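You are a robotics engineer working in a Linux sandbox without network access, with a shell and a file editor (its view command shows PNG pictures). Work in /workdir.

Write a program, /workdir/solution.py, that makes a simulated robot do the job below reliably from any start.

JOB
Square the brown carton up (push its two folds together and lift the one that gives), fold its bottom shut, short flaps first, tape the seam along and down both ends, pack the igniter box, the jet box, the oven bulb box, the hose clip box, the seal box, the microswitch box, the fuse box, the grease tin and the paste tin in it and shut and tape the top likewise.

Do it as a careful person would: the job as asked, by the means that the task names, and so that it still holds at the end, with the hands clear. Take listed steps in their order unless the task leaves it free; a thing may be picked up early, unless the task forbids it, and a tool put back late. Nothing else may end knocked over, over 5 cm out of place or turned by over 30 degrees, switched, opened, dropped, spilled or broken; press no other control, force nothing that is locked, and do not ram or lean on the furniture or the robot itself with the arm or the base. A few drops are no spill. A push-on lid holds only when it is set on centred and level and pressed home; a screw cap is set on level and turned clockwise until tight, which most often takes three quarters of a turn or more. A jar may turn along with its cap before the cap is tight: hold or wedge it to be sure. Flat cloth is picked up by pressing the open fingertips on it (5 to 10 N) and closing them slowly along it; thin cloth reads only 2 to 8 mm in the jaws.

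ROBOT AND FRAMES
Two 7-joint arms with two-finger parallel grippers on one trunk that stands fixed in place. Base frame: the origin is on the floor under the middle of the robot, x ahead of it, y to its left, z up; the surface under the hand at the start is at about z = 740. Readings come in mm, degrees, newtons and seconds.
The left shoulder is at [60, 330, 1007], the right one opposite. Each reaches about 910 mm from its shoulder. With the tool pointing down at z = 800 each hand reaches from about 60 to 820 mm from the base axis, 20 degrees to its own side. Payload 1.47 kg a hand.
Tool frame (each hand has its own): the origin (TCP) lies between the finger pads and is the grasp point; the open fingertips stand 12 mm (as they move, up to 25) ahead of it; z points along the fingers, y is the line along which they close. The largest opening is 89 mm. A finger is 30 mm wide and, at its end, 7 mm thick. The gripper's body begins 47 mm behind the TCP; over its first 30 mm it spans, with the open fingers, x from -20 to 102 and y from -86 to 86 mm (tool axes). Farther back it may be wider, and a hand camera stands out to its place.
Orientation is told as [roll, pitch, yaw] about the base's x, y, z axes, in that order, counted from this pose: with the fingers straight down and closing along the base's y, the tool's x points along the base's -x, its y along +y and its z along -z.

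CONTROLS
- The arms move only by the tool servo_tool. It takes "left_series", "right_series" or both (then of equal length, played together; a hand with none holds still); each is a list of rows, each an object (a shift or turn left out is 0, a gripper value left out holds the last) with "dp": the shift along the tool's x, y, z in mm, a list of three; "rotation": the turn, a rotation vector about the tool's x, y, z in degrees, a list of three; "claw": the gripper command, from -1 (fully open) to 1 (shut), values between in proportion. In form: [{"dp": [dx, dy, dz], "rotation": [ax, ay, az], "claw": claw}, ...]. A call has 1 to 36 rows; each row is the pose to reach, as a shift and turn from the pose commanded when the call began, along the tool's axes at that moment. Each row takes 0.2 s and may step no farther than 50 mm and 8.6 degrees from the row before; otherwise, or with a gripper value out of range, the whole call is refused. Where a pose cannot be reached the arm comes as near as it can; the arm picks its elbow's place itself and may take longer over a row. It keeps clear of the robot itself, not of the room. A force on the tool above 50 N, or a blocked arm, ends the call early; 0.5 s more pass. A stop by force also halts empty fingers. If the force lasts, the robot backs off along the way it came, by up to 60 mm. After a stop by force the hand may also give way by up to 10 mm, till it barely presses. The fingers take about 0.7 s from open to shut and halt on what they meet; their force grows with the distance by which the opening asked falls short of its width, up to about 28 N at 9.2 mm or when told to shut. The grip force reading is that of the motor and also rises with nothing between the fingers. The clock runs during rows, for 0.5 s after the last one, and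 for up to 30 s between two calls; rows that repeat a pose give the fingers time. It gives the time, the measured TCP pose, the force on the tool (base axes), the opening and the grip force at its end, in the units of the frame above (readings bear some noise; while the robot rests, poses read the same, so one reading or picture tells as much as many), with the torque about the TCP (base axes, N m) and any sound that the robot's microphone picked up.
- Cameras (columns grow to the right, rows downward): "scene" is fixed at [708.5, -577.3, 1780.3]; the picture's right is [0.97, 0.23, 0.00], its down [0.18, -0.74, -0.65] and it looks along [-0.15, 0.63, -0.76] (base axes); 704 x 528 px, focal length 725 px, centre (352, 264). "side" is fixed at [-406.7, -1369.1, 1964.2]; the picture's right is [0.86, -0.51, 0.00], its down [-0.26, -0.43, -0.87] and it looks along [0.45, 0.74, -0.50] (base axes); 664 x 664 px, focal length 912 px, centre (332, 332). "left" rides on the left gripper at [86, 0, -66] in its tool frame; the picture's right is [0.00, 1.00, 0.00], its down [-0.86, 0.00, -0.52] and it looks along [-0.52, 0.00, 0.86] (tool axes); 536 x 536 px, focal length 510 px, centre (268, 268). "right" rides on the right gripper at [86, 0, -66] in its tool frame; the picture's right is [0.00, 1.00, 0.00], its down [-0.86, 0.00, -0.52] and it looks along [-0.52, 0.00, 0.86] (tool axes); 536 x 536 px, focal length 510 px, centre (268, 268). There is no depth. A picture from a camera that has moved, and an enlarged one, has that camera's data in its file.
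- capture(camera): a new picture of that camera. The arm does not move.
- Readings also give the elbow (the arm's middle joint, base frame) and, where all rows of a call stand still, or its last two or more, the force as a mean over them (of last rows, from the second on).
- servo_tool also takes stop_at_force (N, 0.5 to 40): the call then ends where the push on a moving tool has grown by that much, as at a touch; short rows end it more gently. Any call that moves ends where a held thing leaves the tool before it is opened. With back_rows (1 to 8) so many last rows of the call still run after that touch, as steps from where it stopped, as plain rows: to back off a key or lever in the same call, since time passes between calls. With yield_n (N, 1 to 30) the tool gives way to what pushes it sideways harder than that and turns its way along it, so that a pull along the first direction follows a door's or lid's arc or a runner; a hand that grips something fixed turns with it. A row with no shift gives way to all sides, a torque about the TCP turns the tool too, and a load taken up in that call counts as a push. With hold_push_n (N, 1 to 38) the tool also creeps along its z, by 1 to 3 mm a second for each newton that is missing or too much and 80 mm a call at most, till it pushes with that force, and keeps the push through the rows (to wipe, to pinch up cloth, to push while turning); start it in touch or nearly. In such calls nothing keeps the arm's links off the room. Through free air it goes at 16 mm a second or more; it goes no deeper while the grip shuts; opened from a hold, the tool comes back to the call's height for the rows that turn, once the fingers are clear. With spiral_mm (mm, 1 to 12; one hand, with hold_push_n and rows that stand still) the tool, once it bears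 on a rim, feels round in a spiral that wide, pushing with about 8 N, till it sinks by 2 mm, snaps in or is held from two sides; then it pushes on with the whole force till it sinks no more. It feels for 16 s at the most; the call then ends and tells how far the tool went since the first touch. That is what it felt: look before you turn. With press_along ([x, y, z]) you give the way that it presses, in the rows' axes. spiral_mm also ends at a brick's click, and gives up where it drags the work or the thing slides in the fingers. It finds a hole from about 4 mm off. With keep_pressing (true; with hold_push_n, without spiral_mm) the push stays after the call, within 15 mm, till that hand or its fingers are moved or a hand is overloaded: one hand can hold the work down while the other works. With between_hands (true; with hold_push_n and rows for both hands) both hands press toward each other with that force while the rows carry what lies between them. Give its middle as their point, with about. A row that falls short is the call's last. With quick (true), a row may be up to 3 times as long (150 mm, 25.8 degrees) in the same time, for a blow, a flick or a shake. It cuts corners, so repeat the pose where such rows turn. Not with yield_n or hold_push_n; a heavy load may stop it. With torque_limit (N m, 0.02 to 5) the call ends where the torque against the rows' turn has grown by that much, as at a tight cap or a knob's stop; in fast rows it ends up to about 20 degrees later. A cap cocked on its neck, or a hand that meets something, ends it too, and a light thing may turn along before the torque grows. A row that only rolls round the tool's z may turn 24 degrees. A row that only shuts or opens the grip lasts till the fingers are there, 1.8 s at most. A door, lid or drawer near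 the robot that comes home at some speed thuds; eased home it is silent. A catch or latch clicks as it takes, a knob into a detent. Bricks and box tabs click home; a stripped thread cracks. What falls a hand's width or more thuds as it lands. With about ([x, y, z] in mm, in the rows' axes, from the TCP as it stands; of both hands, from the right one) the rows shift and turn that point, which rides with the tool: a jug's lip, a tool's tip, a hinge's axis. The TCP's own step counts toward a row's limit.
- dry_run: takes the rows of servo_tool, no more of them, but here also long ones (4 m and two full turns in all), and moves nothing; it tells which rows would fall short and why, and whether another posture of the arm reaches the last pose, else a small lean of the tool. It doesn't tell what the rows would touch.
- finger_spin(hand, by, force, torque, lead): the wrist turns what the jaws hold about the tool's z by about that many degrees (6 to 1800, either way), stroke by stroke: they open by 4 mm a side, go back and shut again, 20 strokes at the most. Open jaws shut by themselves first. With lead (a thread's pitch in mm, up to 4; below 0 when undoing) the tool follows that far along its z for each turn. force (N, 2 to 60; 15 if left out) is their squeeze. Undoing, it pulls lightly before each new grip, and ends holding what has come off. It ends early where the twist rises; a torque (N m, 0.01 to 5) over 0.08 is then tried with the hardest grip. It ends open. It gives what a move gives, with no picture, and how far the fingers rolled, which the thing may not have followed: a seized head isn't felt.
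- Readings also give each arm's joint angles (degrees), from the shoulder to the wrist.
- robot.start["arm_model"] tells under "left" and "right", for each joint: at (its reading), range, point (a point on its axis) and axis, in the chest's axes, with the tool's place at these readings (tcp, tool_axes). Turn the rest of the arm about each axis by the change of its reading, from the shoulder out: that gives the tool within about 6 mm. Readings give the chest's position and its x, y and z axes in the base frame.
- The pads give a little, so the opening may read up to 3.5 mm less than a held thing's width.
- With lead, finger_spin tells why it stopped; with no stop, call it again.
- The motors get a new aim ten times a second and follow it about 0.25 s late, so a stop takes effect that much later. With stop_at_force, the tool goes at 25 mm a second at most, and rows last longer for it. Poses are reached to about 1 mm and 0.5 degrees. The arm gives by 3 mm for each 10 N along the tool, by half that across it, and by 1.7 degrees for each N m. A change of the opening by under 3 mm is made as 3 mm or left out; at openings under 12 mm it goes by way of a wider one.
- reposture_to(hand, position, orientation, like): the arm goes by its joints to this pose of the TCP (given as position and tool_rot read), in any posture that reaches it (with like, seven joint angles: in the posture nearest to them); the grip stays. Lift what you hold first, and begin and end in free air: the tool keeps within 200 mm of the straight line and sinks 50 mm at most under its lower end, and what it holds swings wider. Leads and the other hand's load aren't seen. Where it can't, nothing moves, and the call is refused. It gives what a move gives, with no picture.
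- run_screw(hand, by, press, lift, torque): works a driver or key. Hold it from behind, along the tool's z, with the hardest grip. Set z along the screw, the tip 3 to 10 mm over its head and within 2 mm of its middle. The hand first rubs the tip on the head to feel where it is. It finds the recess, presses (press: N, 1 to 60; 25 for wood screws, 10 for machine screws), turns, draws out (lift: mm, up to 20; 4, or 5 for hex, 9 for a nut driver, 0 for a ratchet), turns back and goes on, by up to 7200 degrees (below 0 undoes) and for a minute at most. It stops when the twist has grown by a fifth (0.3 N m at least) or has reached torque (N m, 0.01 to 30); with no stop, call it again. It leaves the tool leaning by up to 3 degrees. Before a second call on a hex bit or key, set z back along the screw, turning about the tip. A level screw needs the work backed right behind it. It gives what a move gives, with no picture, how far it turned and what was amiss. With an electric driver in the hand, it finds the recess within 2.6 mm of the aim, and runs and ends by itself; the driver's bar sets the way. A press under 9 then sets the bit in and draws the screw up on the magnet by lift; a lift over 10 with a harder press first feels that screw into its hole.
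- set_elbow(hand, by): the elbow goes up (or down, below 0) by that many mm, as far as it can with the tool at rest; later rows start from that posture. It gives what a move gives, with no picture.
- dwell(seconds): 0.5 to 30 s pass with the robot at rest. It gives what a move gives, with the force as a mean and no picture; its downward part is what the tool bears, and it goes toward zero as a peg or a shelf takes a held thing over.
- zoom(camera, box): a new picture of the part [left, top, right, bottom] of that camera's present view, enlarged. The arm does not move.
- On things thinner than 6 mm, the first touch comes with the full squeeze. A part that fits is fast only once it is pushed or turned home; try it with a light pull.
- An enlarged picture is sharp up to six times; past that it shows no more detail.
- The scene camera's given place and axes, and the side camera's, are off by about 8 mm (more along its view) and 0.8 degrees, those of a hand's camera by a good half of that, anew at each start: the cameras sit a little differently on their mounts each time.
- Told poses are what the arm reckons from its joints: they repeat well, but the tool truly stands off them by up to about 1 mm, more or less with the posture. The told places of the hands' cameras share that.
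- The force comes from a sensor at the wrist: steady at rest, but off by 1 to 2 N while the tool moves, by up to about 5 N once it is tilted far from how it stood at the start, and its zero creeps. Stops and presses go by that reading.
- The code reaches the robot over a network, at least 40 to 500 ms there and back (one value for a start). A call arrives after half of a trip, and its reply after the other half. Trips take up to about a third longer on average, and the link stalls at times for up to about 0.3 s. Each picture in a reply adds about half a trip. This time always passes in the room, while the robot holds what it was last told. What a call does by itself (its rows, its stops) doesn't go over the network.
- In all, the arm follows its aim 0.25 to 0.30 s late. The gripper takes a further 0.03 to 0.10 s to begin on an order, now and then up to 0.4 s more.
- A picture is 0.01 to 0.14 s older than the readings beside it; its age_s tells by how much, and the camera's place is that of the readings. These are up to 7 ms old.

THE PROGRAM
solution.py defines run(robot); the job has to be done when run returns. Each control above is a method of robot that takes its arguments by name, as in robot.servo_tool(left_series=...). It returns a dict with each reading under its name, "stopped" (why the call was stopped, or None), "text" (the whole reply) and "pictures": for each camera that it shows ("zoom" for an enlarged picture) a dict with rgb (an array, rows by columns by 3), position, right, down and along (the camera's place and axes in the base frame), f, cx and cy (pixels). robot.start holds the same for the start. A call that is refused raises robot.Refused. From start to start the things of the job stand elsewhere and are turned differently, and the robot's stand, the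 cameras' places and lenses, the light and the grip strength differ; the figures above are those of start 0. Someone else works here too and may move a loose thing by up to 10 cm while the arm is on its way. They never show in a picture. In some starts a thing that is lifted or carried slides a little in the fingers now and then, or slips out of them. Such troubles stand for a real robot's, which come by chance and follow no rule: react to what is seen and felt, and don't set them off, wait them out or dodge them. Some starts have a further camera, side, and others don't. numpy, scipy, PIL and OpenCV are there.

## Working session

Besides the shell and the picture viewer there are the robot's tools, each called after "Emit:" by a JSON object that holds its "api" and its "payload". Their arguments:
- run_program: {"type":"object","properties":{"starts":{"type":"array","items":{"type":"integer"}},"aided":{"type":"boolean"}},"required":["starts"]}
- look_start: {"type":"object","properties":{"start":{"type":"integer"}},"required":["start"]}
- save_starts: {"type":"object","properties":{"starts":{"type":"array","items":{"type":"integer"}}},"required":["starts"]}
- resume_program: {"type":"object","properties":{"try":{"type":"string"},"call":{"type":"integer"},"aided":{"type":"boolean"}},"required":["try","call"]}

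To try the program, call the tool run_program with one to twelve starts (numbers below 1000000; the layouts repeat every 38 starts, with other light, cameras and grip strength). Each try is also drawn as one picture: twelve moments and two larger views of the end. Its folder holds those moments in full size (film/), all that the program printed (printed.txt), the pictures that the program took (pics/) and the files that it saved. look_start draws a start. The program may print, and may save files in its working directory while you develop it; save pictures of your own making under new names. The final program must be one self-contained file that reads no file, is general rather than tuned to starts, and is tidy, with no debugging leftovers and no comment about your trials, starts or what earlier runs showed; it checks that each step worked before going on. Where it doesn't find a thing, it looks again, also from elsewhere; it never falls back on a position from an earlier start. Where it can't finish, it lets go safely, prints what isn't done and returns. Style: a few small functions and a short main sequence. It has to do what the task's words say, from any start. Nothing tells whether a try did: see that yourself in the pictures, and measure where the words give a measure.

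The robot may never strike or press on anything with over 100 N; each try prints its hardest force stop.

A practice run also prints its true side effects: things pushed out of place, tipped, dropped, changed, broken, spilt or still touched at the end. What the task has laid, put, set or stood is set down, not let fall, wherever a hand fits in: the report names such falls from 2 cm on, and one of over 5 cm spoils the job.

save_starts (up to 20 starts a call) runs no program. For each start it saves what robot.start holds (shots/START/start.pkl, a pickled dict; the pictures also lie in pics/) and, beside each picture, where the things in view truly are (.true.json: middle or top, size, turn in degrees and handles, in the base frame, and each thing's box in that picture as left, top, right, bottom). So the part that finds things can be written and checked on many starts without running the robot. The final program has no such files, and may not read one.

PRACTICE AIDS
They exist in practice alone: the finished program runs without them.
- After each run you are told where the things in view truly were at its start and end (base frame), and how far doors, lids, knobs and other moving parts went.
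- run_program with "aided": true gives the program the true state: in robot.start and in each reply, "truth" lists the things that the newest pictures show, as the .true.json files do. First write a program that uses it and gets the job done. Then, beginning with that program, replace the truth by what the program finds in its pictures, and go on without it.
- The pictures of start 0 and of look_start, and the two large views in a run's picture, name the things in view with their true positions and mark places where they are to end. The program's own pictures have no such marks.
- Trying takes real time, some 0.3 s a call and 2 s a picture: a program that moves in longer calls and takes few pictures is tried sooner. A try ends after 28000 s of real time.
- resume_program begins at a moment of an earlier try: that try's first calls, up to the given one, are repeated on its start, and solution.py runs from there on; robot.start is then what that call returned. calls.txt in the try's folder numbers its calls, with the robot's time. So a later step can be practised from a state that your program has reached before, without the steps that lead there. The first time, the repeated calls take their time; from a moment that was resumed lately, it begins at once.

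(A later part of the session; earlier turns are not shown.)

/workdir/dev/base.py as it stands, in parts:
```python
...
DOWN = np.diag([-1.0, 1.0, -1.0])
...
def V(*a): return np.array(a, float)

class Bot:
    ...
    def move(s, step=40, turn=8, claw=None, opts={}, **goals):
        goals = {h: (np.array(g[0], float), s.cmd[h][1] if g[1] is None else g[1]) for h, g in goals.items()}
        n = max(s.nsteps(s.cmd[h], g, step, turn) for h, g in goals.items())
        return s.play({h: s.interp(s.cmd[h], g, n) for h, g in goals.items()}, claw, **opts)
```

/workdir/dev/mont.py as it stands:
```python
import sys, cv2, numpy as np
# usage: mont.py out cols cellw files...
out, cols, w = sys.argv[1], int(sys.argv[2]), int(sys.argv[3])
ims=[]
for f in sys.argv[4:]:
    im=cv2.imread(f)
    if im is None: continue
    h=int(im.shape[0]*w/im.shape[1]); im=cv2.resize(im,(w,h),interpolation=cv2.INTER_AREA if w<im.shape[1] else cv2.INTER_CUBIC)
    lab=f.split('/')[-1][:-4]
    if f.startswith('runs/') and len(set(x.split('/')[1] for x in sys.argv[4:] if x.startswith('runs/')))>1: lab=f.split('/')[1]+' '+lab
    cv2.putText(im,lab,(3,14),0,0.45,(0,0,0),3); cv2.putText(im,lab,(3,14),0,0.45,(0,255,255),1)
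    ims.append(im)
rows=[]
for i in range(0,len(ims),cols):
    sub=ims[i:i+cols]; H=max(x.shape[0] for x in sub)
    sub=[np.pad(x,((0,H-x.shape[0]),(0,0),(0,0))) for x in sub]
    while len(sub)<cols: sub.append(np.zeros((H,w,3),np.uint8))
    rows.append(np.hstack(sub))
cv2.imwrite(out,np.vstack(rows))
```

View /workdir/v/a.png

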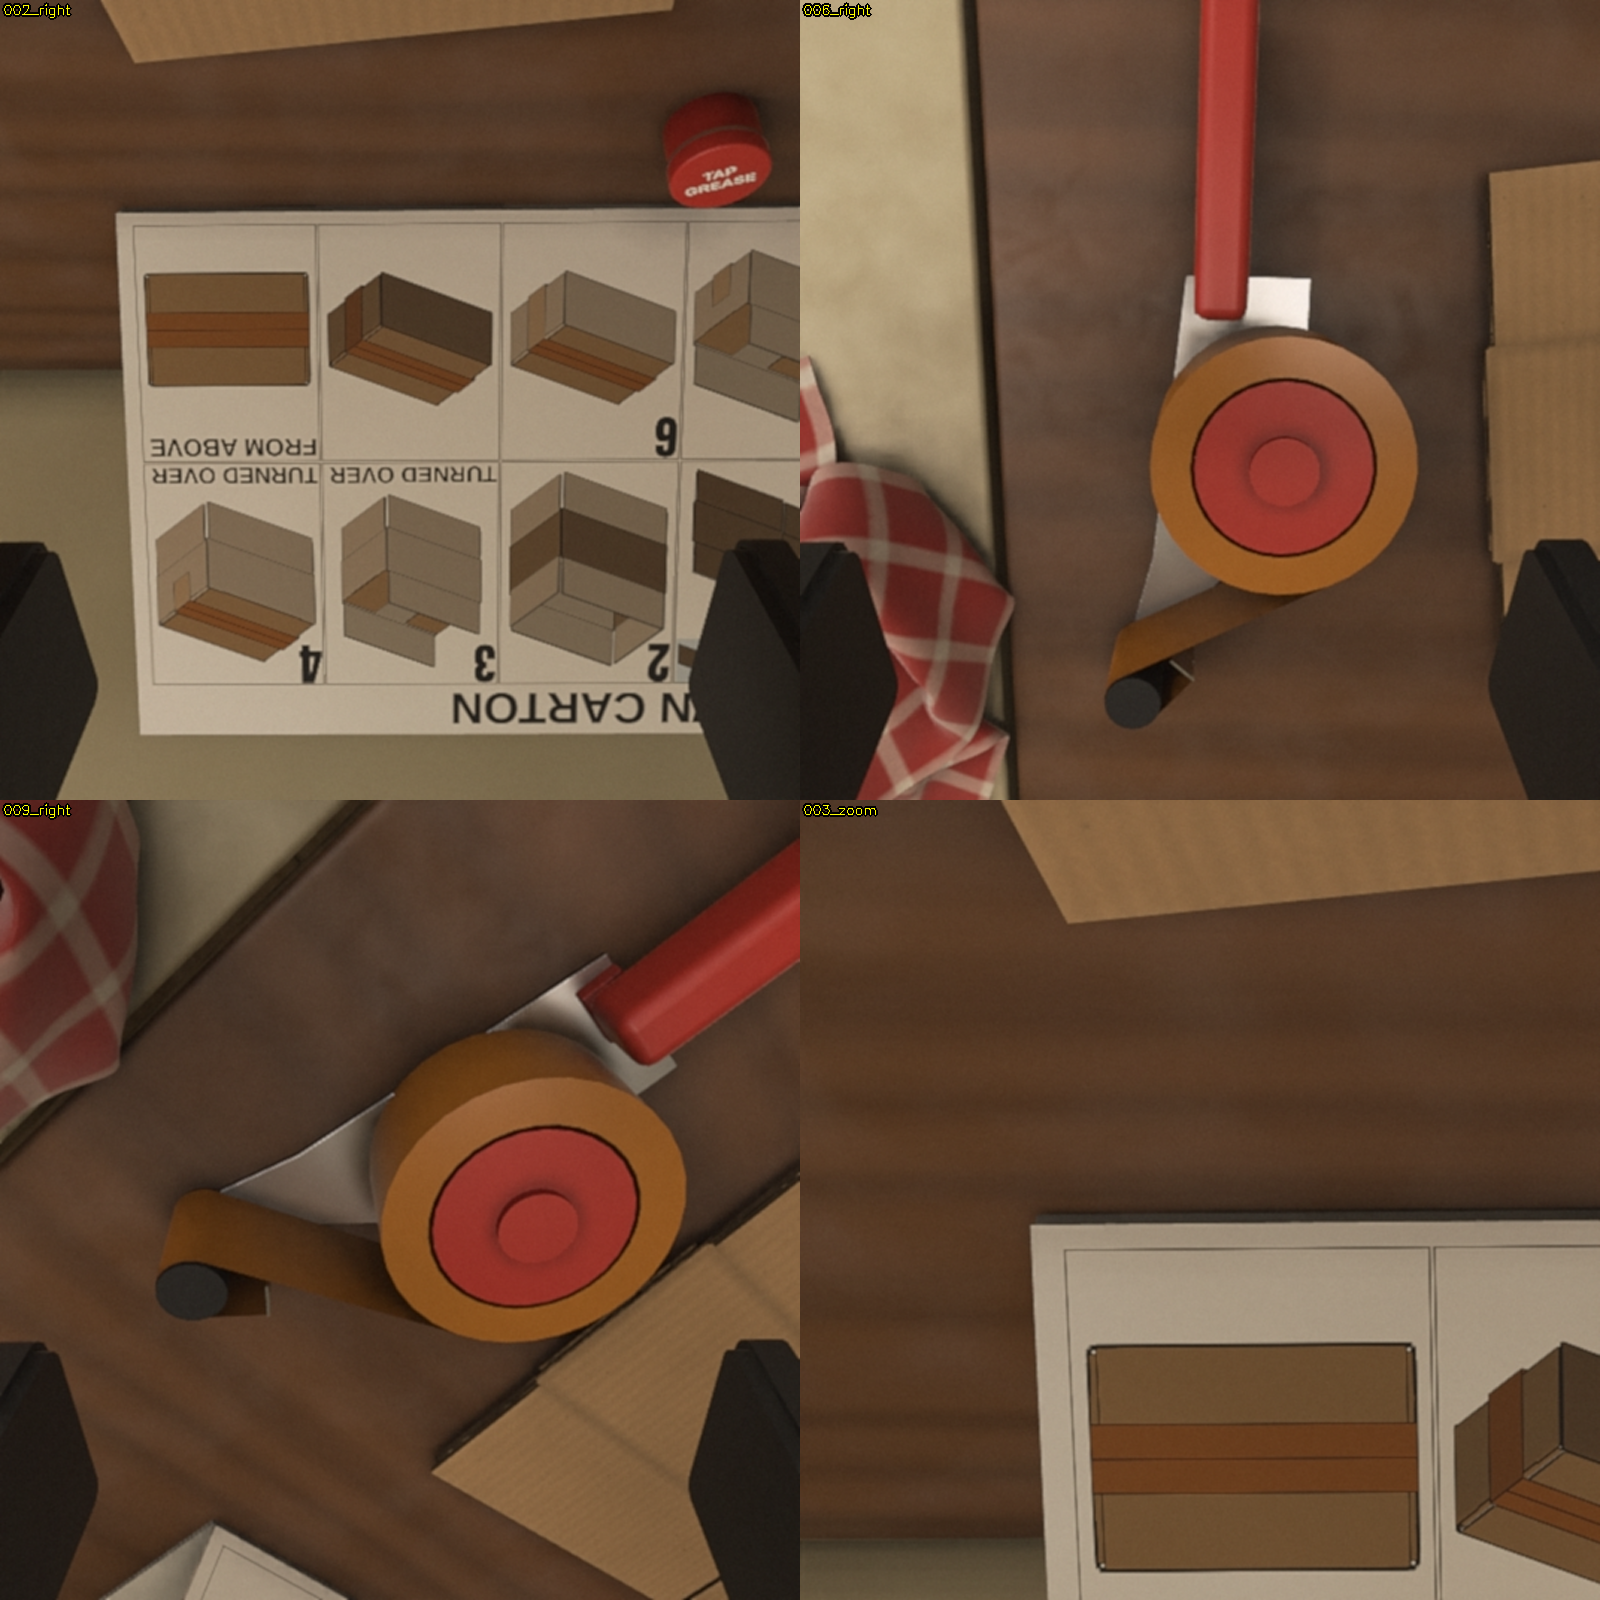

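```bash
cd /workdir; cat dev/base.py > solution.py; cat >> solution.py <<'EOF'

def look_pose(cam, target, up):
    """tool pose that puts the hand camera at cam looking at target, picture-down along -up"""
    al = target - cam; al /= np.linalg.norm(al)
    right = np.cross(al, up); right /= np.linalg.norm(right)
    dn = np.cross(al, right)
    C = np.c_[right, dn, al]
    Ct = np.c_[V(0,1,0), V(-0.8564,0,-0.5163), V(-0.5163,0,0.8564)]
    R = C @ Ct.T
    R = Rot.from_matrix(R).as_matrix()
    return cam - R @ V(86,0,-66), R

def run(robot):
    b = Bot(robot)
    r = b.move(right=look_pose(V(520,120,1150), V(860,130,860), V(0,0,-1)))
    r = robot.capture(camera='right')
    robot.zoom(camera='right', box=[0,100,268,368])
    robot.zoom(camera='right', box=[268,100,536,368])
    r = b.move(right=(V(600, -100, 1000), DOWN))
    r = b.move(right=look_pose(V(640,-200,960), V(640,-200,770), V(-1,0.0,0))); print(r['text'])
    r = robot.capture(camera='right')
    robot.zoom(camera='right', box=[168,168,368,368])
    r = b.move(right=look_pose(V(610,-100,950), V(650,-200,770), V(-1,0.0,0))); print(r['text'])
    r = robot.capture(camera='right')
    robot.zoom(camera='right', box=[168,168,368,368])
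    r = b.move(right=look_pose(V(710,-150,950), V(650,-200,770), V(-1,0.0,0))); print(r['text'])
    r = robot.capture(camera='right')
    robot.zoom(camera='right', box=[168,168,368,368])
    r = b.move(right=look_pose(V(500,-180,1150), V(500,-180,770), V(-1,0.0,0))); print(r['text'])
    r = robot.capture(camera='right')
    r = b.move(right=look_pose(V(450,-20,950), V(450,-180,770), V(-1,0.0,0))); print(r['text'])
    r = robot.capture(camera='right')
    r = b.move(right=look_pose(V(530,-220,900), V(555,-65,745), V(-1,0.0,0))); print(r['text'])
    r = robot.capture(camera='right')
EOF
```

```text
(no output)
```

Emit:
{"api": "run_program", "payload": {"starts": [0]}}

```text
start 0: the program ran to its end; ended at 20 s after 20 calls; force stops 0; side effects: tape gun is still touched; picture: runs/004_start0/film.png
truly, at the start (base frame, mm): brown carton middle [531.0, 194.0, 742.0], turned -84.0 degrees; igniter box middle [415.0, 498.0, 758.0], turned 102.0 degrees; brown carton inside top [486.0, 189.0, 818.0], turned -84.0 degrees; jet box middle [410.0, 366.0, 754.0], turned -19.0 degrees; oven bulb box middle [585.0, 366.0, 757.0], turned 128.0 degrees; hose clip box middle [502.0, 397.0, 756.0], turned 27.0 degrees; seal box middle [772.0, 372.0, 753.0], turned -25.0 degrees; microswitch box middle [759.0, 484.0, 755.0], turned 145.0 degrees; fuse box middle [678.0, 444.0, 752.0], turned 139.0 degrees; grease tin middle [735.0, 207.0, 756.0], turned 112.0 degrees; paste tin middle [697.0, 341.0, 756.0], turned 111.0 degrees; brown carton back bottom flap middle [458.0, 35.0, 751.0], turned to 0.0 degrees (shut 90.0, open 0.0); brown carton right bottom flap middle [466.0, 1.0, 744.0], turned to -0.0 degrees (shut 90.0, open 0.0);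 brown carton back wall middle [547.0, 45.0, 751.0], turned to 178.0 degrees (shut 90.0, open 0.0); brown carton right wall middle [550.0, 10.0, 744.0], turned to 2.0 degrees (shut 90.0, open 0.0); brown carton back top flap middle [635.0, 54.0, 751.0], turned to 0.0 degrees (shut 90.0, open 0.0)
truly, at the end (base frame, mm): brown carton middle [535.0, 197.0, 742.0], turned -79.0 degrees; igniter box middle [415.0, 498.0, 758.0], turned 102.0 degrees; brown carton inside top [491.0, 188.0, 818.0], turned -79.0 degrees; jet box middle [410.0, 366.0, 754.0], turned -19.0 degrees; oven bulb box middle [585.0, 366.0, 757.0], turned 128.0 degrees; hose clip box middle [502.0, 397.0, 756.0], turned 27.0 degrees; seal box middle [772.0, 372.0, 753.0], turned -25.0 degrees; microswitch box middle [759.0, 484.0, 755.0], turned 145.0 degrees; fuse box middle [678.0, 444.0, 752.0], turned 139.0 degrees; grease tin middle [735.0, 207.0, 756.0], turned 112.0 degrees; paste tin middle [697.0, 341.0, 756.0], turned 111.0 degrees; red tape gun middle [566.0, -159.0, 769.0], turned 16.0 degrees; brown carton right bottom flap middle [488.0, -2.0, 744.0], turned to -0.0 degrees (shut 90.0, open 0.0); brown carton right wall middle [571.0, 15.0, 744.0], turned to 2.0 degrees (shut 90.0, open 0.0); brown carton back bottom flap middle [477.0, 32.0, 751.0], turned to 0.2 degrees (shut 90.0, open 0.0); brown carton back wall middle [564.0, 50.0, 751.0], turned to 178.0 degrees (shut 90.0, open 0.0)
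truly, parts that move: brown carton back bottom flap turns from 90 (shut) to 0 (open) degrees: 0 at the start, 0 to 0.5 on the way, 0.2 at the end; brown carton right bottom flap turns from 90 (shut) to 0 (open) degrees: -0 at the start, -0.1 to -0 on the way, -0 at the end; brown carton back wall turns from 90 (shut) to 0 (open) degrees: 178 at the start, 178 to 178 on the way, 178 at the end; brown carton right wall turns from 90 (shut) to 0 (open) degrees: 2 at the start, 2 to 2 on the way, 2 at the end; brown carton back top flap turns from 90 (shut) to 0 (open) degrees: 0 at the start, 0 to 0 on the way, 0 at the end; brown carton right top flap turns from 90 (shut) to 0 (open) degrees: -0 at the start, -0 to -0 on the way, -0 at the end; brown carton front top flap turns from 90 (shut) to 0 (open) degrees: 0 at the start, 0 to 0 on the way, 0 at the end; brown carton left bottom flap turns from 90 (shut) to 0 (open) degrees: 0 at the start, 0 to 0 on the way, 0 at the end
short by 16.0 mm and 8.0 degrees)
right joints allow a turn about the tool's z of: [330.0, -20.0]
chest position: [-0.1, -0.0, 1007.0]
chest axes: [[1.0, 0.0, 0.0], [0.0, 1.0, 0.0], [0.0, 0.0, 1.0]]
time_s: 14.7
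left_position: [449.0, 456.9, 1032.2]
left_tool_rot: [0.3, 0.0, -0.1]
left_wrist_force: [-0.1, 0.0, 0.4]
left_torque: [-0.01, -0.02, 0.01]
left_grip_width: 88.8
left_grasp_force: 0.1
left_joint angles: [-57.3, -16.8, 34.7, 120.2, 9.6, 73.8, 153.4]
left_elbow: [62.1, 276.8, 1300.1]
right_position: [369.7, -149.9, 964.3]
right_tool_rot: [-15.6, 3.3, 6.2]
right_wrist_force: [-0.4, -0.2, -0.3]
right_torque: [0.02, -0.05, 0.01]
right_grip_width: 88.8
right_grasp_force: 0.1
right_joint angles: [25.6, -12.9, 11.1, 129.8, -9.8, 73.8, -146.8]
right_elbow: [42.1, -327.0, 1303.9]
right joints allow a turn about the tool's z of: [360.0, -30.0]
chest position: [-0.1, -0.0, 1007.0]
chest axes: [[1.0, -0.0001, 0.0], [0.0001, 1.0, 0.0], [0.0, 0.0, 1.0]]
time_s: 16.9
left_position: [448.6, 457.0, 1032.6]
left_tool_rot: [0.3, -0.1, -0.1]
left_wrist_force: [0.3, 0.2, -0.3]
left_torque: [-0.03, 0.04, 0.0]
left_grip_width: 88.8
left_grasp_force: 0.0
left_joint angles: [-57.3, -16.9, 34.7, 120.3, 9.6, 73.8, 153.4]
left_elbow: [60.8, 277.0, 1300.0]
right_position: [400.6, -100.4, 776.0]
right_tool_rot: [-49.3, -8.3, -11.3]
right_wrist_force: [-10.0, -2.7, 24.4]
right_torque: [1.28, 0.04, 0.39]
right_grip_width: 88.0
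right_grasp_force: 0.1
right_joint angles: [37.4, 38.4, 13.8, 103.3, -33.8, 86.6, -96.2]
right_elbow: [229.0, -184.8, 1205.1]
right joints allow a turn about the tool's z of: [340.0, -90.0]
chest position: [-0.5, 0.1, 1007.0]
chest axes: [[1.0, 0.0, 0.0004], [0.0, 1.0, -0.0001], [-0.0004, 0.0001, 1.0]]
time_s: 20.2
left_position: [448.9, 456.8, 1032.3]
left_tool_rot: [0.2, 0.0, -0.1]
left_wrist_force: [0.4, -0.1, 0.2]
left_torque: [0.01, 0.06, 0.01]
left_grip_width: 88.8
left_grasp_force: 0.0
left_joint angles: [-57.3, -16.8, 34.7, 120.2, 9.6, 73.8, 153.5]
left_elbow: [62.1, 277.0, 1300.2]
right_position: [509.4, -151.6, 797.0]
right_tool_rot: [23.3, -4.8, 26.2]
right_wrist_force: [-3.6, -0.6, 12.9]
right_torque: [-0.41, -0.11, -0.15]
right_grip_width: 85.1
right_grasp_force: 0.0
right_joint angles: [-52.4, 47.7, 68.2, 124.2, -30.7, 41.4, -174.5]
right_elbow: [238.9, -483.1, 1190.0]
right joints allow a turn about the tool's z of: [360.0, -20.0]
chest position: [-0.4, -0.0, 1007.0]
chest axes: [[1.0, -0.0002, 0.0003], [0.0002, 1.0, 0.0], [-0.0003, 0.0, 1.0]]
```

```bash
cd /workdir; ls runs/004_start0/pics/*.png; python3 - <<'EOF'
import cv2, numpy as np
a=cv2.imread('runs/004_start0/pics/004_zoom.png'); b=cv2.imread('runs/004_start0/pics/003_zoom.png')
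print(a.shape)
cv2.imwrite('v/a.png', cv2.resize(np.hstack([b,a])[::-1,::-1],None,fx=1.4,fy=1.4))
EOF
python3 dev/mont.py v/b.png 3 560 runs/004_start0/pics/0{07,08,09,10,11,12,13,14,15,16,17,18,19,20,21}_*.png
```

```text
runs/004_start0/pics/000_left.png
runs/004_start0/pics/000_right.png
runs/004_start0/pics/000_scene.png
runs/004_start0/pics/000_side.png
runs/004_start0/pics/002_right.png
runs/004_start0/pics/003_zoom.png
runs/004_start0/pics/004_zoom.png
runs/004_start0/pics/008_right.png
runs/004_start0/pics/009_zoom.png
runs/004_start0/pics/011_right.png
runs/004_start0/pics/012_zoom.png
runs/004_start0/pics/015_right.png
runs/004_start0/pics/016_zoom.png
runs/004_start0/pics/018_right.png
runs/004_start0/pics/021_right.png
runs/004_start0/pics/023_right.png
(536, 536, 3)[ WARN:0@0.008] global loadsave.cpp:275 findDecoder imread_('runs/004_start0/pics/007_*.png'): can't open/read file: check file path/integrity
[ WARN:0@0.033] global loadsave.cpp:275 findDecoder imread_('runs/004_start0/pics/010_*.png'): can't open/read file: check file path/integrity
[ WARN:0@0.053] global loadsave.cpp:275 findDecoder imread_('runs/004_start0/pics/013_*.png'): can't open/read file: check file path/integrity
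[ WARN:0@0.053] global loadsave.cpp:275 findDecoder imread_('runs/004_start0/pics/014_*.png'): can't open/read file: check file path/integrity
[ WARN:0@0.074] global loadsave.cpp:275 findDecoder imread_('runs/004_start0/pics/017_*.png'): can't open/read file: check file path/integrity
[ WARN:0@0.086] global loadsave.cpp:275 findDecoder imread_('runs/004_start0/pics/019_*.png'): can't open/read file: check file path/integrity
[ WARN:0@0.086] global loadsave.cpp:275 findDecoder imread_('runs/004_start0/pics/020_*.png'): can't open/read file: check file path/integrity
```

View /workdir/v/a.png

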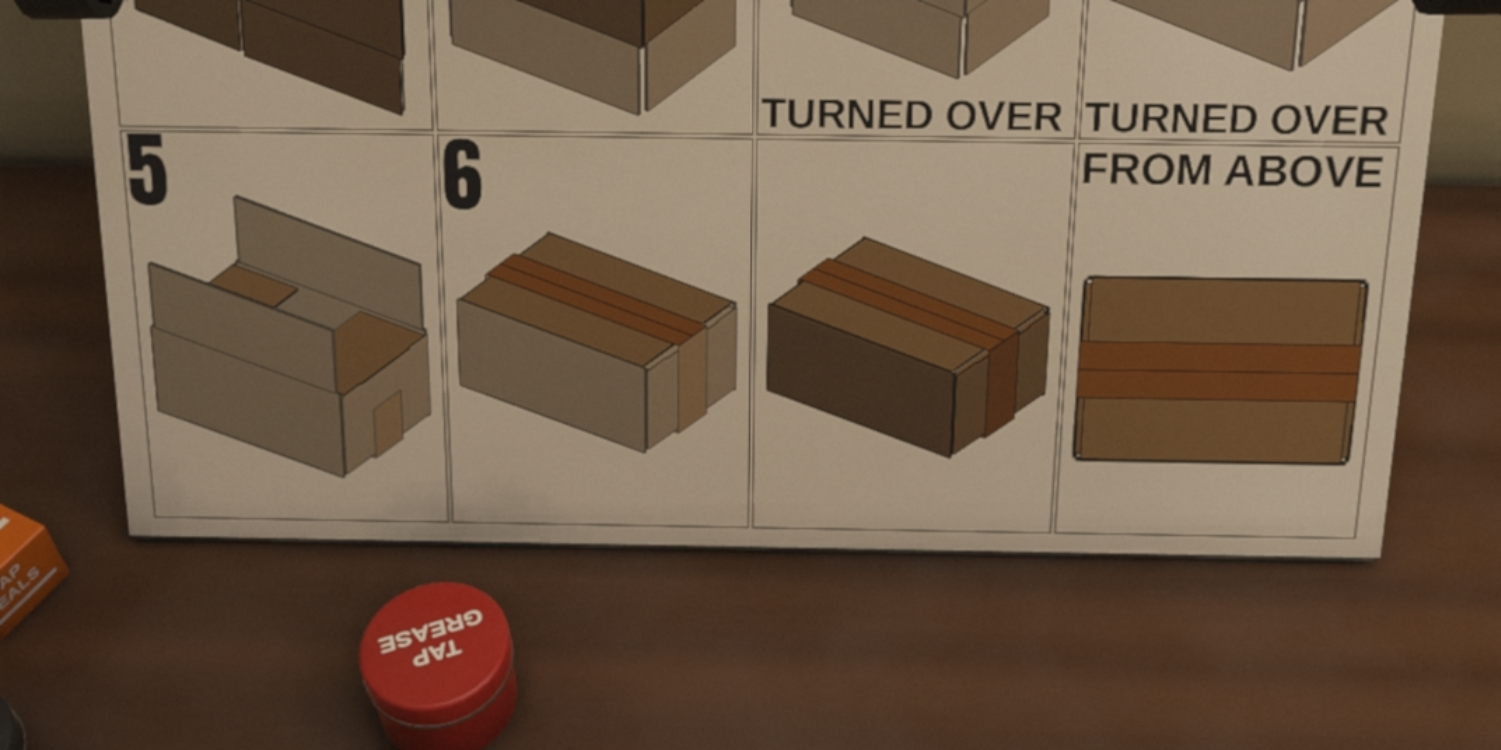

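View /workdir/v/b.png

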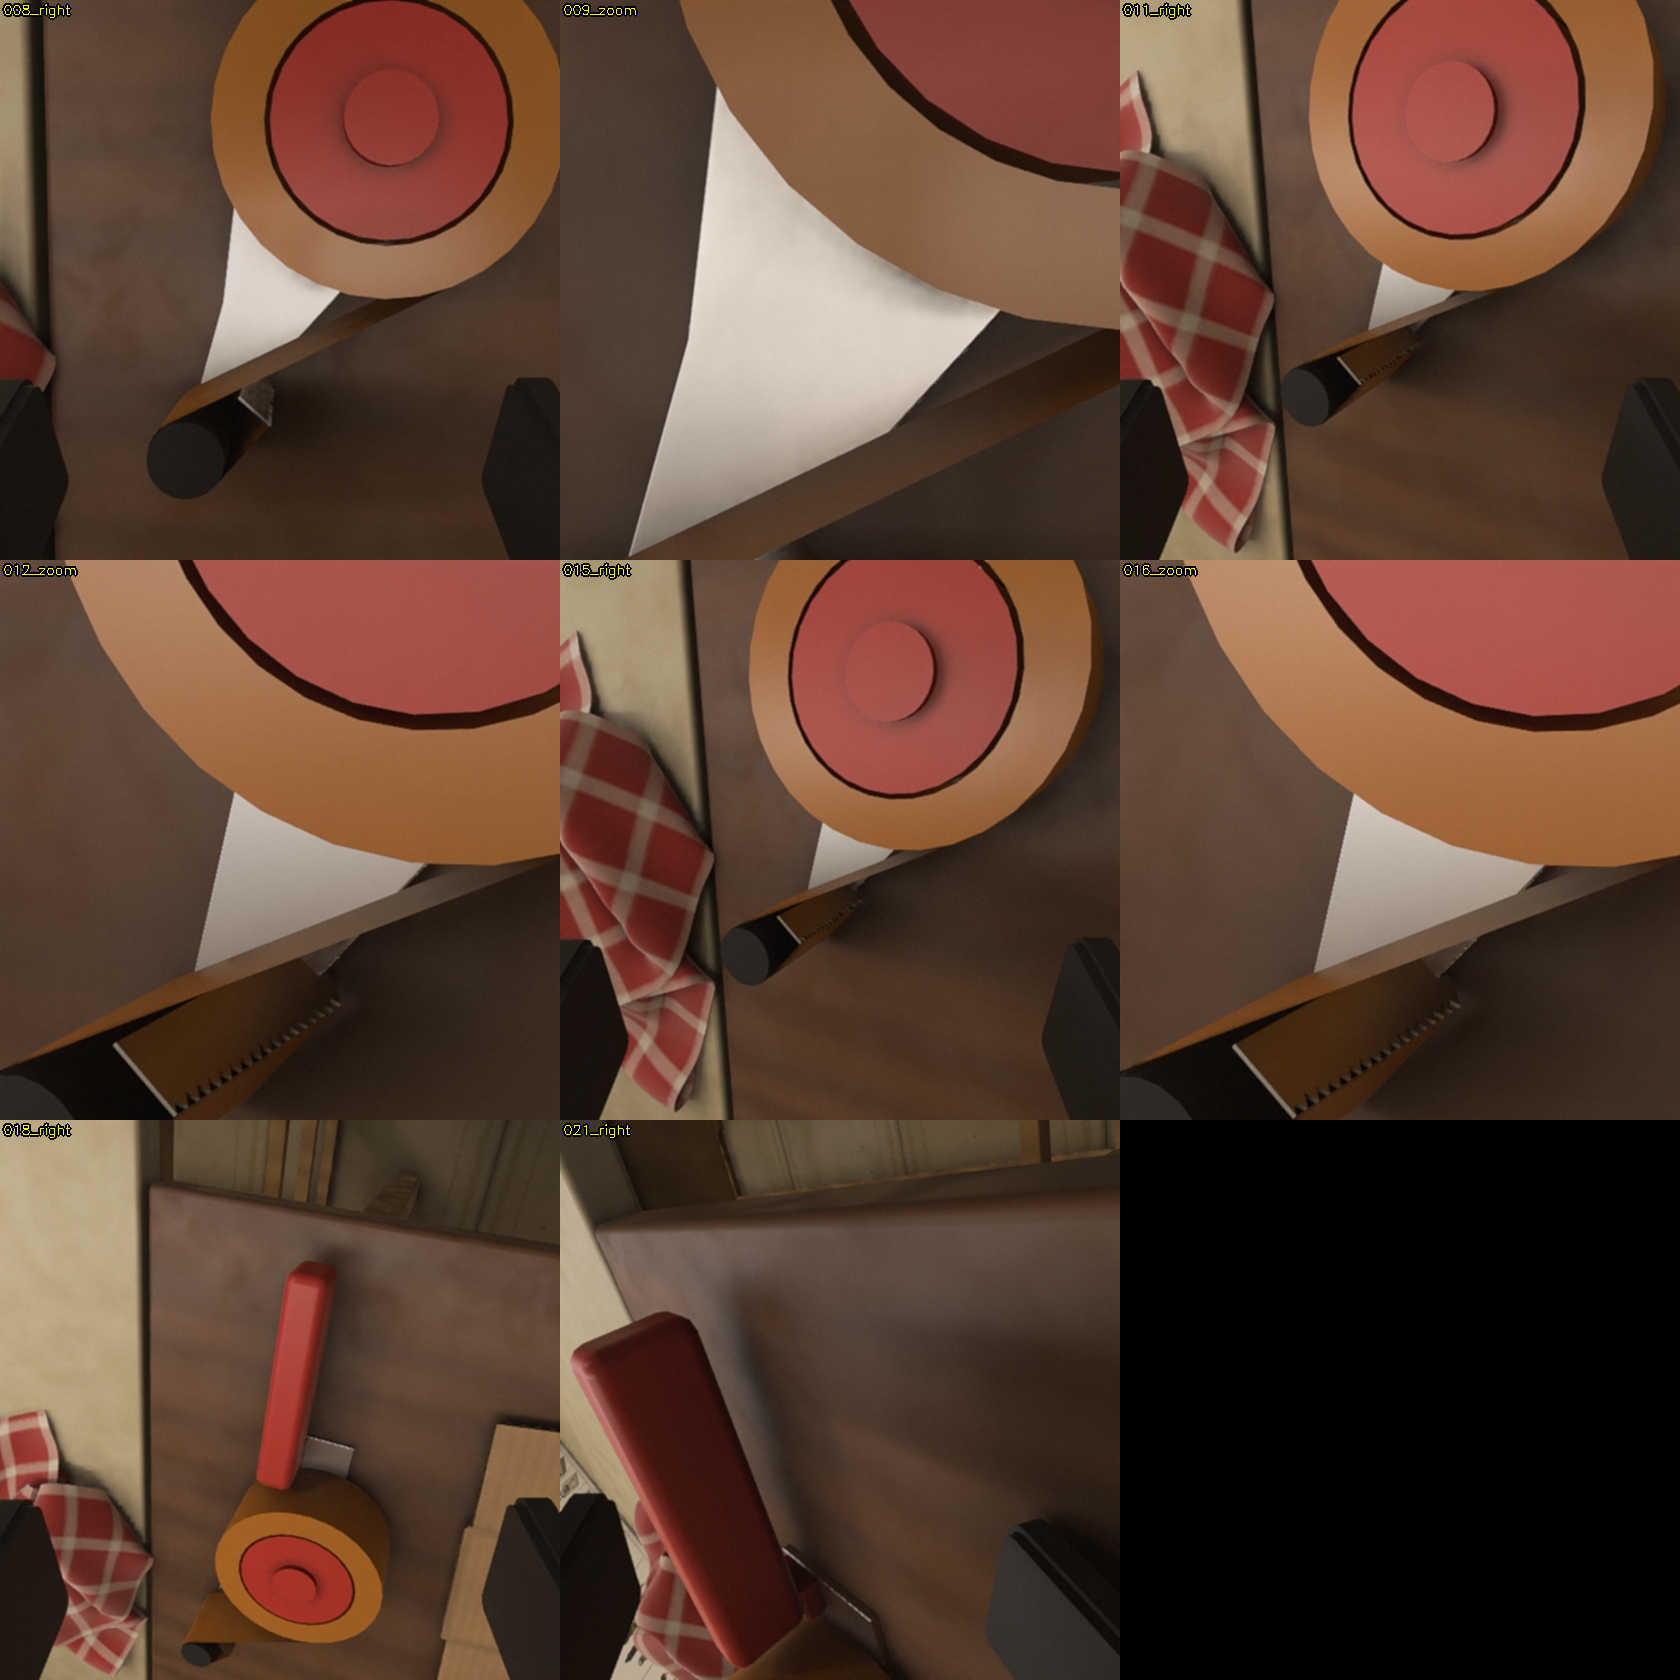

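```bash
cd /workdir; cat > dev/tools.py <<'EOF'
import sys, json, pickle, glob, numpy as np, cv2
sys.path.insert(0,'/workdir/dev')
from scipy.spatial.transform import Rotation as Rot
def load(png):
    c=json.load(open(png[:-4]+'.json'))
    for k in ('position','right','down','along'): c[k]=np.array(c[k],float)
    c['rgb']=cv2.imread(png)[:,:,::-1].copy()
    return c
def proj(c,P):
    d=np.asarray(P,float)-c['position']; z=d@c['along']
    return np.stack([c['cx']+c['f']*(d@c['right'])/z, c['cy']+c['f']*(d@c['down'])/z],-1)
def ray(c,u,v): return c['along']+c['right']*(u-c['cx'])/c['f']+c['down']*(v-c['cy'])/c['f']
def onz(c,u,v,z):
    d=ray(c,u,v); return c['position']+d*(z-c['position'][2])/d[2]
def rect(c,O,ax,ay,xr,yr,s=4,grid=10):
    """picture resampled on plane O+x*ax+y*ay ; x right, y up"""
    xs=np.arange(xr[0],xr[1],1/s); ys=np.arange(yr[1],yr[0],-1/s)
    X,Y=np.meshgrid(xs,ys); P=np.asarray(O,float)+X[...,None]*np.asarray(ax,float)+Y[...,None]*np.asarray(ay,float)
    uv=(proj(c,P)-0.5).astype(np.float32)
    im=cv2.remap(c['rgb'][:,:,::-1].copy(),uv[...,0],uv[...,1],cv2.INTER_CUBIC)
    if grid:
        ov=im.copy()
        for x in range(int(np.ceil(xr[0]/grid))*grid,int(xr[1]),grid):
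            u=int(round((x-xr[0])*s)); cv2.line(ov,(u,0),(u,im.shape[0]),(0,255,0) if x%(5*grid)==0 else (255,255,0),1)
        for y in range(int(np.ceil(yr[0]/grid))*grid,int(yr[1]),grid):
            v=int(round((yr[1]-y)*s)); cv2.line(ov,(0,v),(im.shape[1],v),(0,255,0) if y%(5*grid)==0 else (255,255,0),1)
        im=cv2.addWeighted(im,0.75,ov,0.25,0)
        for x in range(int(np.ceil(xr[0]/grid/2))*grid*2,int(xr[1]),grid*2): cv2.putText(im,str(x),(int((x-xr[0])*s)+1,10),0,0.35,(0,255,255),1)
        for y in range(int(np.ceil(yr[0]/grid/2))*grid*2,int(yr[1]),grid*2): cv2.putText(im,str(y),(1,int((yr[1]-y)*s)-1),0,0.35,(0,255,255),1)
    return im
def start(i): return pickle.load(open(f'/workdir/shots/{i}/start.pkl','rb'))
def truth(i):
    T={}
    for f in glob.glob(f'/workdir/shots/{i}/pics/*.true.json'):
        for t in json.load(open(f))['things']: T[t['name']]=t
    return T
EOF
python3 - <<'EOF'
import sys; sys.path.insert(0,'dev')
from tools import *
c=load('runs/003_start0/pics/006_right.png')
a=np.radians(-2); ax=[np.cos(a),np.sin(a),0]; ay=[-np.sin(a),np.cos(a),0]
i1=rect(c,[514,-174,794],ax,ay,(-170,170),(-80,80),4.5)
c=load('runs/004_start0/pics/008_right.png')
i2=rect(c,[514,-174,794],ax,ay,(-170,170),(-80,80),4.5)
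cv2.imwrite('v/a.png',np.vstack([i1,i2]))
for i in range(0,38):
    s=start(i); print(i, s['left_position'], s['right_position'], s['right_tool_rot'], s['left_tool_rot'], s['chest position'], list(s['pictures']), s['pictures']['scene']['position'].round(), s['pictures']['right']['f'], s['right_grip_width'])
EOF
```

```text
0 [448.7, 457.2, 1032.2] [462.6, 21.6, 994.2] [0.0, 0.0, 0.0] [0.3, 0.0, -0.1] [-0.1, -0.0, 1007.0] ['scene', 'right', 'left', 'side'] [ 708. -577. 1780.] 510.3 88.8
1 [408.5, 343.8, 1057.2] [463.1, -5.2, 1007.2] [0.0, 0.0, 0.0] [-0.1, 0.0, 0.0] [0.0, 0.0, 1007.1] ['scene', 'right', 'left', 'side'] [ 276. -812. 1661.] 510.3 88.8
2 [502.9, 397.2, 979.2] [458.1, -64.1, 1024.8] [0.0, 0.0, 0.2] [-0.2, -0.1, 0.2] [0.1, -0.1, 1007.1] ['scene', 'right', 'left', 'side'] [ 220. -553. 1394.] 510.3 88.7
3 [347.5, 389.0, 1043.2] [462.8, 2.8, 1047.7] [0.0, 0.0, 0.0] [-0.3, 0.1, 0.2] [-0.1, 0.0, 1007.1] ['scene', 'right', 'left', 'side'] [ 263. -549. 1407.] 510.3 88.9
4 [434.7, 380.9, 1021.5] [462.3, -12.3, 977.9] [0.0, 0.0, 0.1] [0.1, 0.0, -0.1] [-0.3, -0.0, 1007.0] ['scene', 'right', 'left', 'side'] [ 417. -508. 1470.] 510.3 88.8
5 [346.5, 405.8, 1063.5] [462.6, 8.2, 1022.2] [0.0, 0.0, 0.0] [0.0, 0.1, -0.1] [-0.1, 0.0, 1007.0] ['scene', 'right', 'left', 'side'] [ 239. -493. 1296.] 510.3 88.8
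6 [375.3, 271.1, 1075.5] [462.2, -24.6, 1066.9] [0.1, 0.0, 0.0] [0.0, 0.0, 0.0] [-0.1, 0.1, 1007.0] ['scene', 'right', 'left', 'side'] [ 384. -554. 1394.] 510.3 88.7
7 [401.7, 499.5, 1081.6] [461.9, 34.0, 1024.0] [0.0, 0.0, 0.0] [0.0, 0.0, 0.0] [-0.2, 0.0, 1007.0] ['scene', 'right', 'left', 'side'] [ 821. -249. 1552.] 510.3 88.8
8 [402.8, 431.7, 1081.8] [578.9, -28.0, 977.6] [0.0, 0.0, 0.0] [0.0, 0.0, 0.0] [0.2, 0.1, 1007.0] ['scene', 'right', 'left', 'side'] [ 965. -225. 1571.] 510.3 88.8
9 [386.5, 483.2, 1082.7] [389.3, 42.2, 1052.3] [0.0, 0.0, 0.0] [0.0, 0.0, 0.0] [-0.2, 0.2, 1007.0] ['scene', 'right', 'left', 'side'] [ 252. -684. 1661.] 510.3 88.8
10 [426.2, 478.5, 1051.9] [390.7, 26.5, 1081.2] [0.0, 0.1, 0.0] [0.0, 0.1, 0.0] [0.1, -0.2, 1007.0] ['scene', 'right', 'left', 'side'] [ 795. -120. 1599.] 510.3 88.8
11 [366.9, 380.9, 1081.6] [462.5, 15.7, 1066.0] [0.0, 0.0, 0.1] [0.0, 0.0, 0.1] [0.1, -0.0, 1007.1] ['scene', 'right', 'left', 'side'] [ 355. -426. 1537.] 510.3 88.9
12 [478.1, 426.9, 1000.9] [463.0, 5.2, 1043.4] [-0.1, -0.1, 0.1] [0.0, 0.0, 0.0] [0.2, 0.0, 1007.0] ['scene', 'right', 'left', 'side'] [ 455. -506. 1412.] 510.3 88.8
13 [386.8, 368.6, 1082.1] [457.5, -68.9, 989.3] [-0.1, 0.0, 0.1] [0.0, -0.1, 0.1] [-0.2, 0.1, 1007.0] ['scene', 'right', 'left', 'side'] [ 179. -854. 1509.] 510.3 88.8
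14 [352.5, 484.3, 1022.2] [462.7, -0.1, 1013.9] [-0.1, 0.0, 0.0] [-0.1, -0.1, 0.1] [-0.1, -0.1, 1006.9] ['scene', 'right', 'left', 'side'] [ 834. -162. 1556.] 510.3 88.8
15 [363.1, 390.6, 1081.6] [462.4, 13.7, 991.6] [0.0, 0.0, 0.0] [0.0, 0.1, 0.0] [0.1, 0.1, 1007.1] ['scene', 'right', 'left', 'side'] [ 274. -758. 1693.] 510.3 88.7
16 [424.3, 480.0, 1061.5] [461.6, 33.8, 1031.6] [-0.1, -0.2, -0.1] [0.0, 0.0, 0.0] [0.0, -0.0, 1007.0] ['scene', 'right', 'left', 'side'] [ 200. -726. 1644.] 510.3 88.9
17 [382.2, 402.4, 1081.7] [390.8, 26.3, 1063.7] [0.0, 0.0, 0.0] [0.0, 0.0, 0.1] [0.1, -0.1, 1006.8] ['scene', 'right', 'left', 'side'] [ 290. -412. 1498.] 510.3 88.8
18 [367.9, 387.0, 1081.2] [462.6, 12.4, 1024.0] [0.0, 0.0, 0.1] [-0.1, 0.0, 0.0] [-0.0, -0.1, 1007.1] ['scene', 'right', 'left', 'side'] [ 389. -529. 1527.] 510.3 88.7
19 [430.5, 316.0, 1024.0] [390.9, -27.2, 1075.4] [0.0, 0.0, 0.1] [0.0, 0.0, 0.0] [-0.2, -0.0, 1007.2] ['scene', 'right', 'left', 'side'] [ 345. -532. 1473.] 510.3 88.9
20 [441.4, 300.0, 1009.5] [452.3, -97.6, 1012.8] [0.0, 0.0, -0.1] [0.0, 0.0, -0.2] [0.0, -0.1, 1006.9] ['scene', 'right', 'left', 'side'] [ 485. -450. 1550.] 510.3 88.8
21 [307.5, 389.5, 1029.8] [462.6, 12.0, 1020.0] [0.0, 0.0, 0.1] [0.1, 0.1, 0.0] [0.0, -0.1, 1007.0] ['scene', 'right', 'left', 'side'] [ 733. -404. 1431.] 510.3 88.8
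22 [363.5, 447.6, 1081.4] [462.8, 14.5, 1075.7] [0.0, -0.1, 0.0] [0.0, 0.1, -0.1] [0.1, 0.1, 1007.0] ['scene', 'right', 'left', 'side'] [ 252. -660. 1720.] 510.3 88.7
23 [291.8, 433.9, 1064.0] [506.6, 1.5, 1057.4] [0.0, 0.0, 0.0] [0.0, 0.0, 0.1] [0.1, 0.0, 1007.1] ['scene', 'right', 'left', 'side'] [ 417. -521. 1343.] 510.3 88.9
24 [377.0, 324.9, 1025.1] [389.7, -35.3, 1052.8] [0.1, 0.1, -0.2] [0.1, 0.1, -0.1] [-0.1, -0.0, 1007.2] ['scene', 'right', 'left', 'side'] [ -127. -1188.  1682.] 510.3 88.7
25 [384.7, 466.1, 1064.9] [460.1, 50.7, 1016.7] [0.0, -0.1, 0.1] [0.0, 0.0, 0.0] [0.1, -0.1, 1007.1] ['scene', 'right', 'left', 'side'] [ 651. -371. 1504.] 510.3 88.8
26 [414.8, 386.3, 1082.0] [462.1, 7.0, 1080.1] [0.0, 0.0, 0.0] [0.0, -0.1, 0.0] [-0.0, 0.0, 1007.0] ['scene', 'right', 'left', 'side'] [ 906. -204. 1579.] 510.3 88.7
27 [379.1, 516.7, 1081.7] [388.0, 51.8, 1070.0] [0.0, 0.0, 0.1] [0.0, 0.0, 0.0] [0.1, 0.2, 1007.0] ['scene', 'right', 'left', 'side'] [ 268. -477. 1357.] 510.3 88.8
28 [527.9, 407.7, 1030.3] [462.7, 1.8, 980.5] [0.0, 0.0, 0.0] [0.0, -0.1, 0.1] [0.2, 0.1, 1007.1] ['scene', 'right', 'left', 'side'] [ 254. -512. 1486.] 510.3 88.8
29 [384.0, 370.6, 1061.9] [462.7, -7.2, 1049.3] [0.0, 0.0, 0.0] [-0.1, 0.0, 0.2] [-0.1, 0.1, 1006.9] ['scene', 'right', 'left', 'side'] [ 310. -517. 1406.] 510.3 88.8
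30 [498.6, 385.3, 1064.9] [459.8, -53.4, 1006.1] [0.0, 0.0, 0.0] [0.0, -0.1, -0.1] [0.0, -0.0, 1006.9] ['scene', 'right', 'left', 'side'] [ 295. -604. 1368.] 510.3 88.8
31 [376.5, 269.1, 1069.5] [461.3, -36.7, 1000.5] [0.0, 0.0, 0.1] [0.0, 0.0, 0.0] [-0.1, -0.2, 1007.1] ['scene', 'right', 'left', 'side'] [ 299. -507. 1453.] 510.3 88.8
32 [365.1, 389.8, 1082.2] [462.7, -6.2, 1056.0] [0.0, -0.1, 0.0] [0.1, -0.1, -0.1] [-0.1, -0.0, 1006.9] ['scene', 'right', 'left', 'side'] [ 355. -535. 1374.] 510.3 88.8
33 [392.0, 363.2, 1081.6] [390.0, -41.4, 1081.5] [0.0, -0.2, 0.1] [0.0, 0.0, 0.0] [0.1, -0.1, 1007.0] ['scene', 'right', 'left', 'side'] [   59. -1060.  1915.] 510.3 88.8
34 [449.3, 457.0, 991.7] [555.9, -38.6, 1024.7] [0.0, 0.0, -0.1] [0.0, 0.0, 0.0] [0.2, 0.2, 1007.0] ['scene', 'right', 'left', 'side'] [ 704. -548. 1371.] 510.3 88.8
35 [261.6, 381.4, 1018.4] [513.9, 2.7, 1044.2] [-0.1, -0.1, 0.0] [-0.1, 0.1, 0.0] [0.2, -0.1, 1006.9] ['scene', 'right', 'left', 'side'] [ 418. -439. 1398.] 510.3 88.8
36 [440.0, 466.5, 1002.1] [456.3, 77.6, 1044.1] [0.0, 0.0, 0.0] [0.0, -0.1, 0.0] [-0.1, -0.0, 1007.0] ['scene', 'right', 'left', 'side'] [ 213. -496. 1340.] 510.3 88.7
37 [363.6, 391.1, 1082.4] [461.7, -38.9, 1037.6] [0.0, -0.1, -0.1] [0.2, -0.1, 0.1] [0.1, 0.2, 1007.1] ['scene', 'right', 'left', 'side'] [ 366. -524. 1410.] 510.3 88.8
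```

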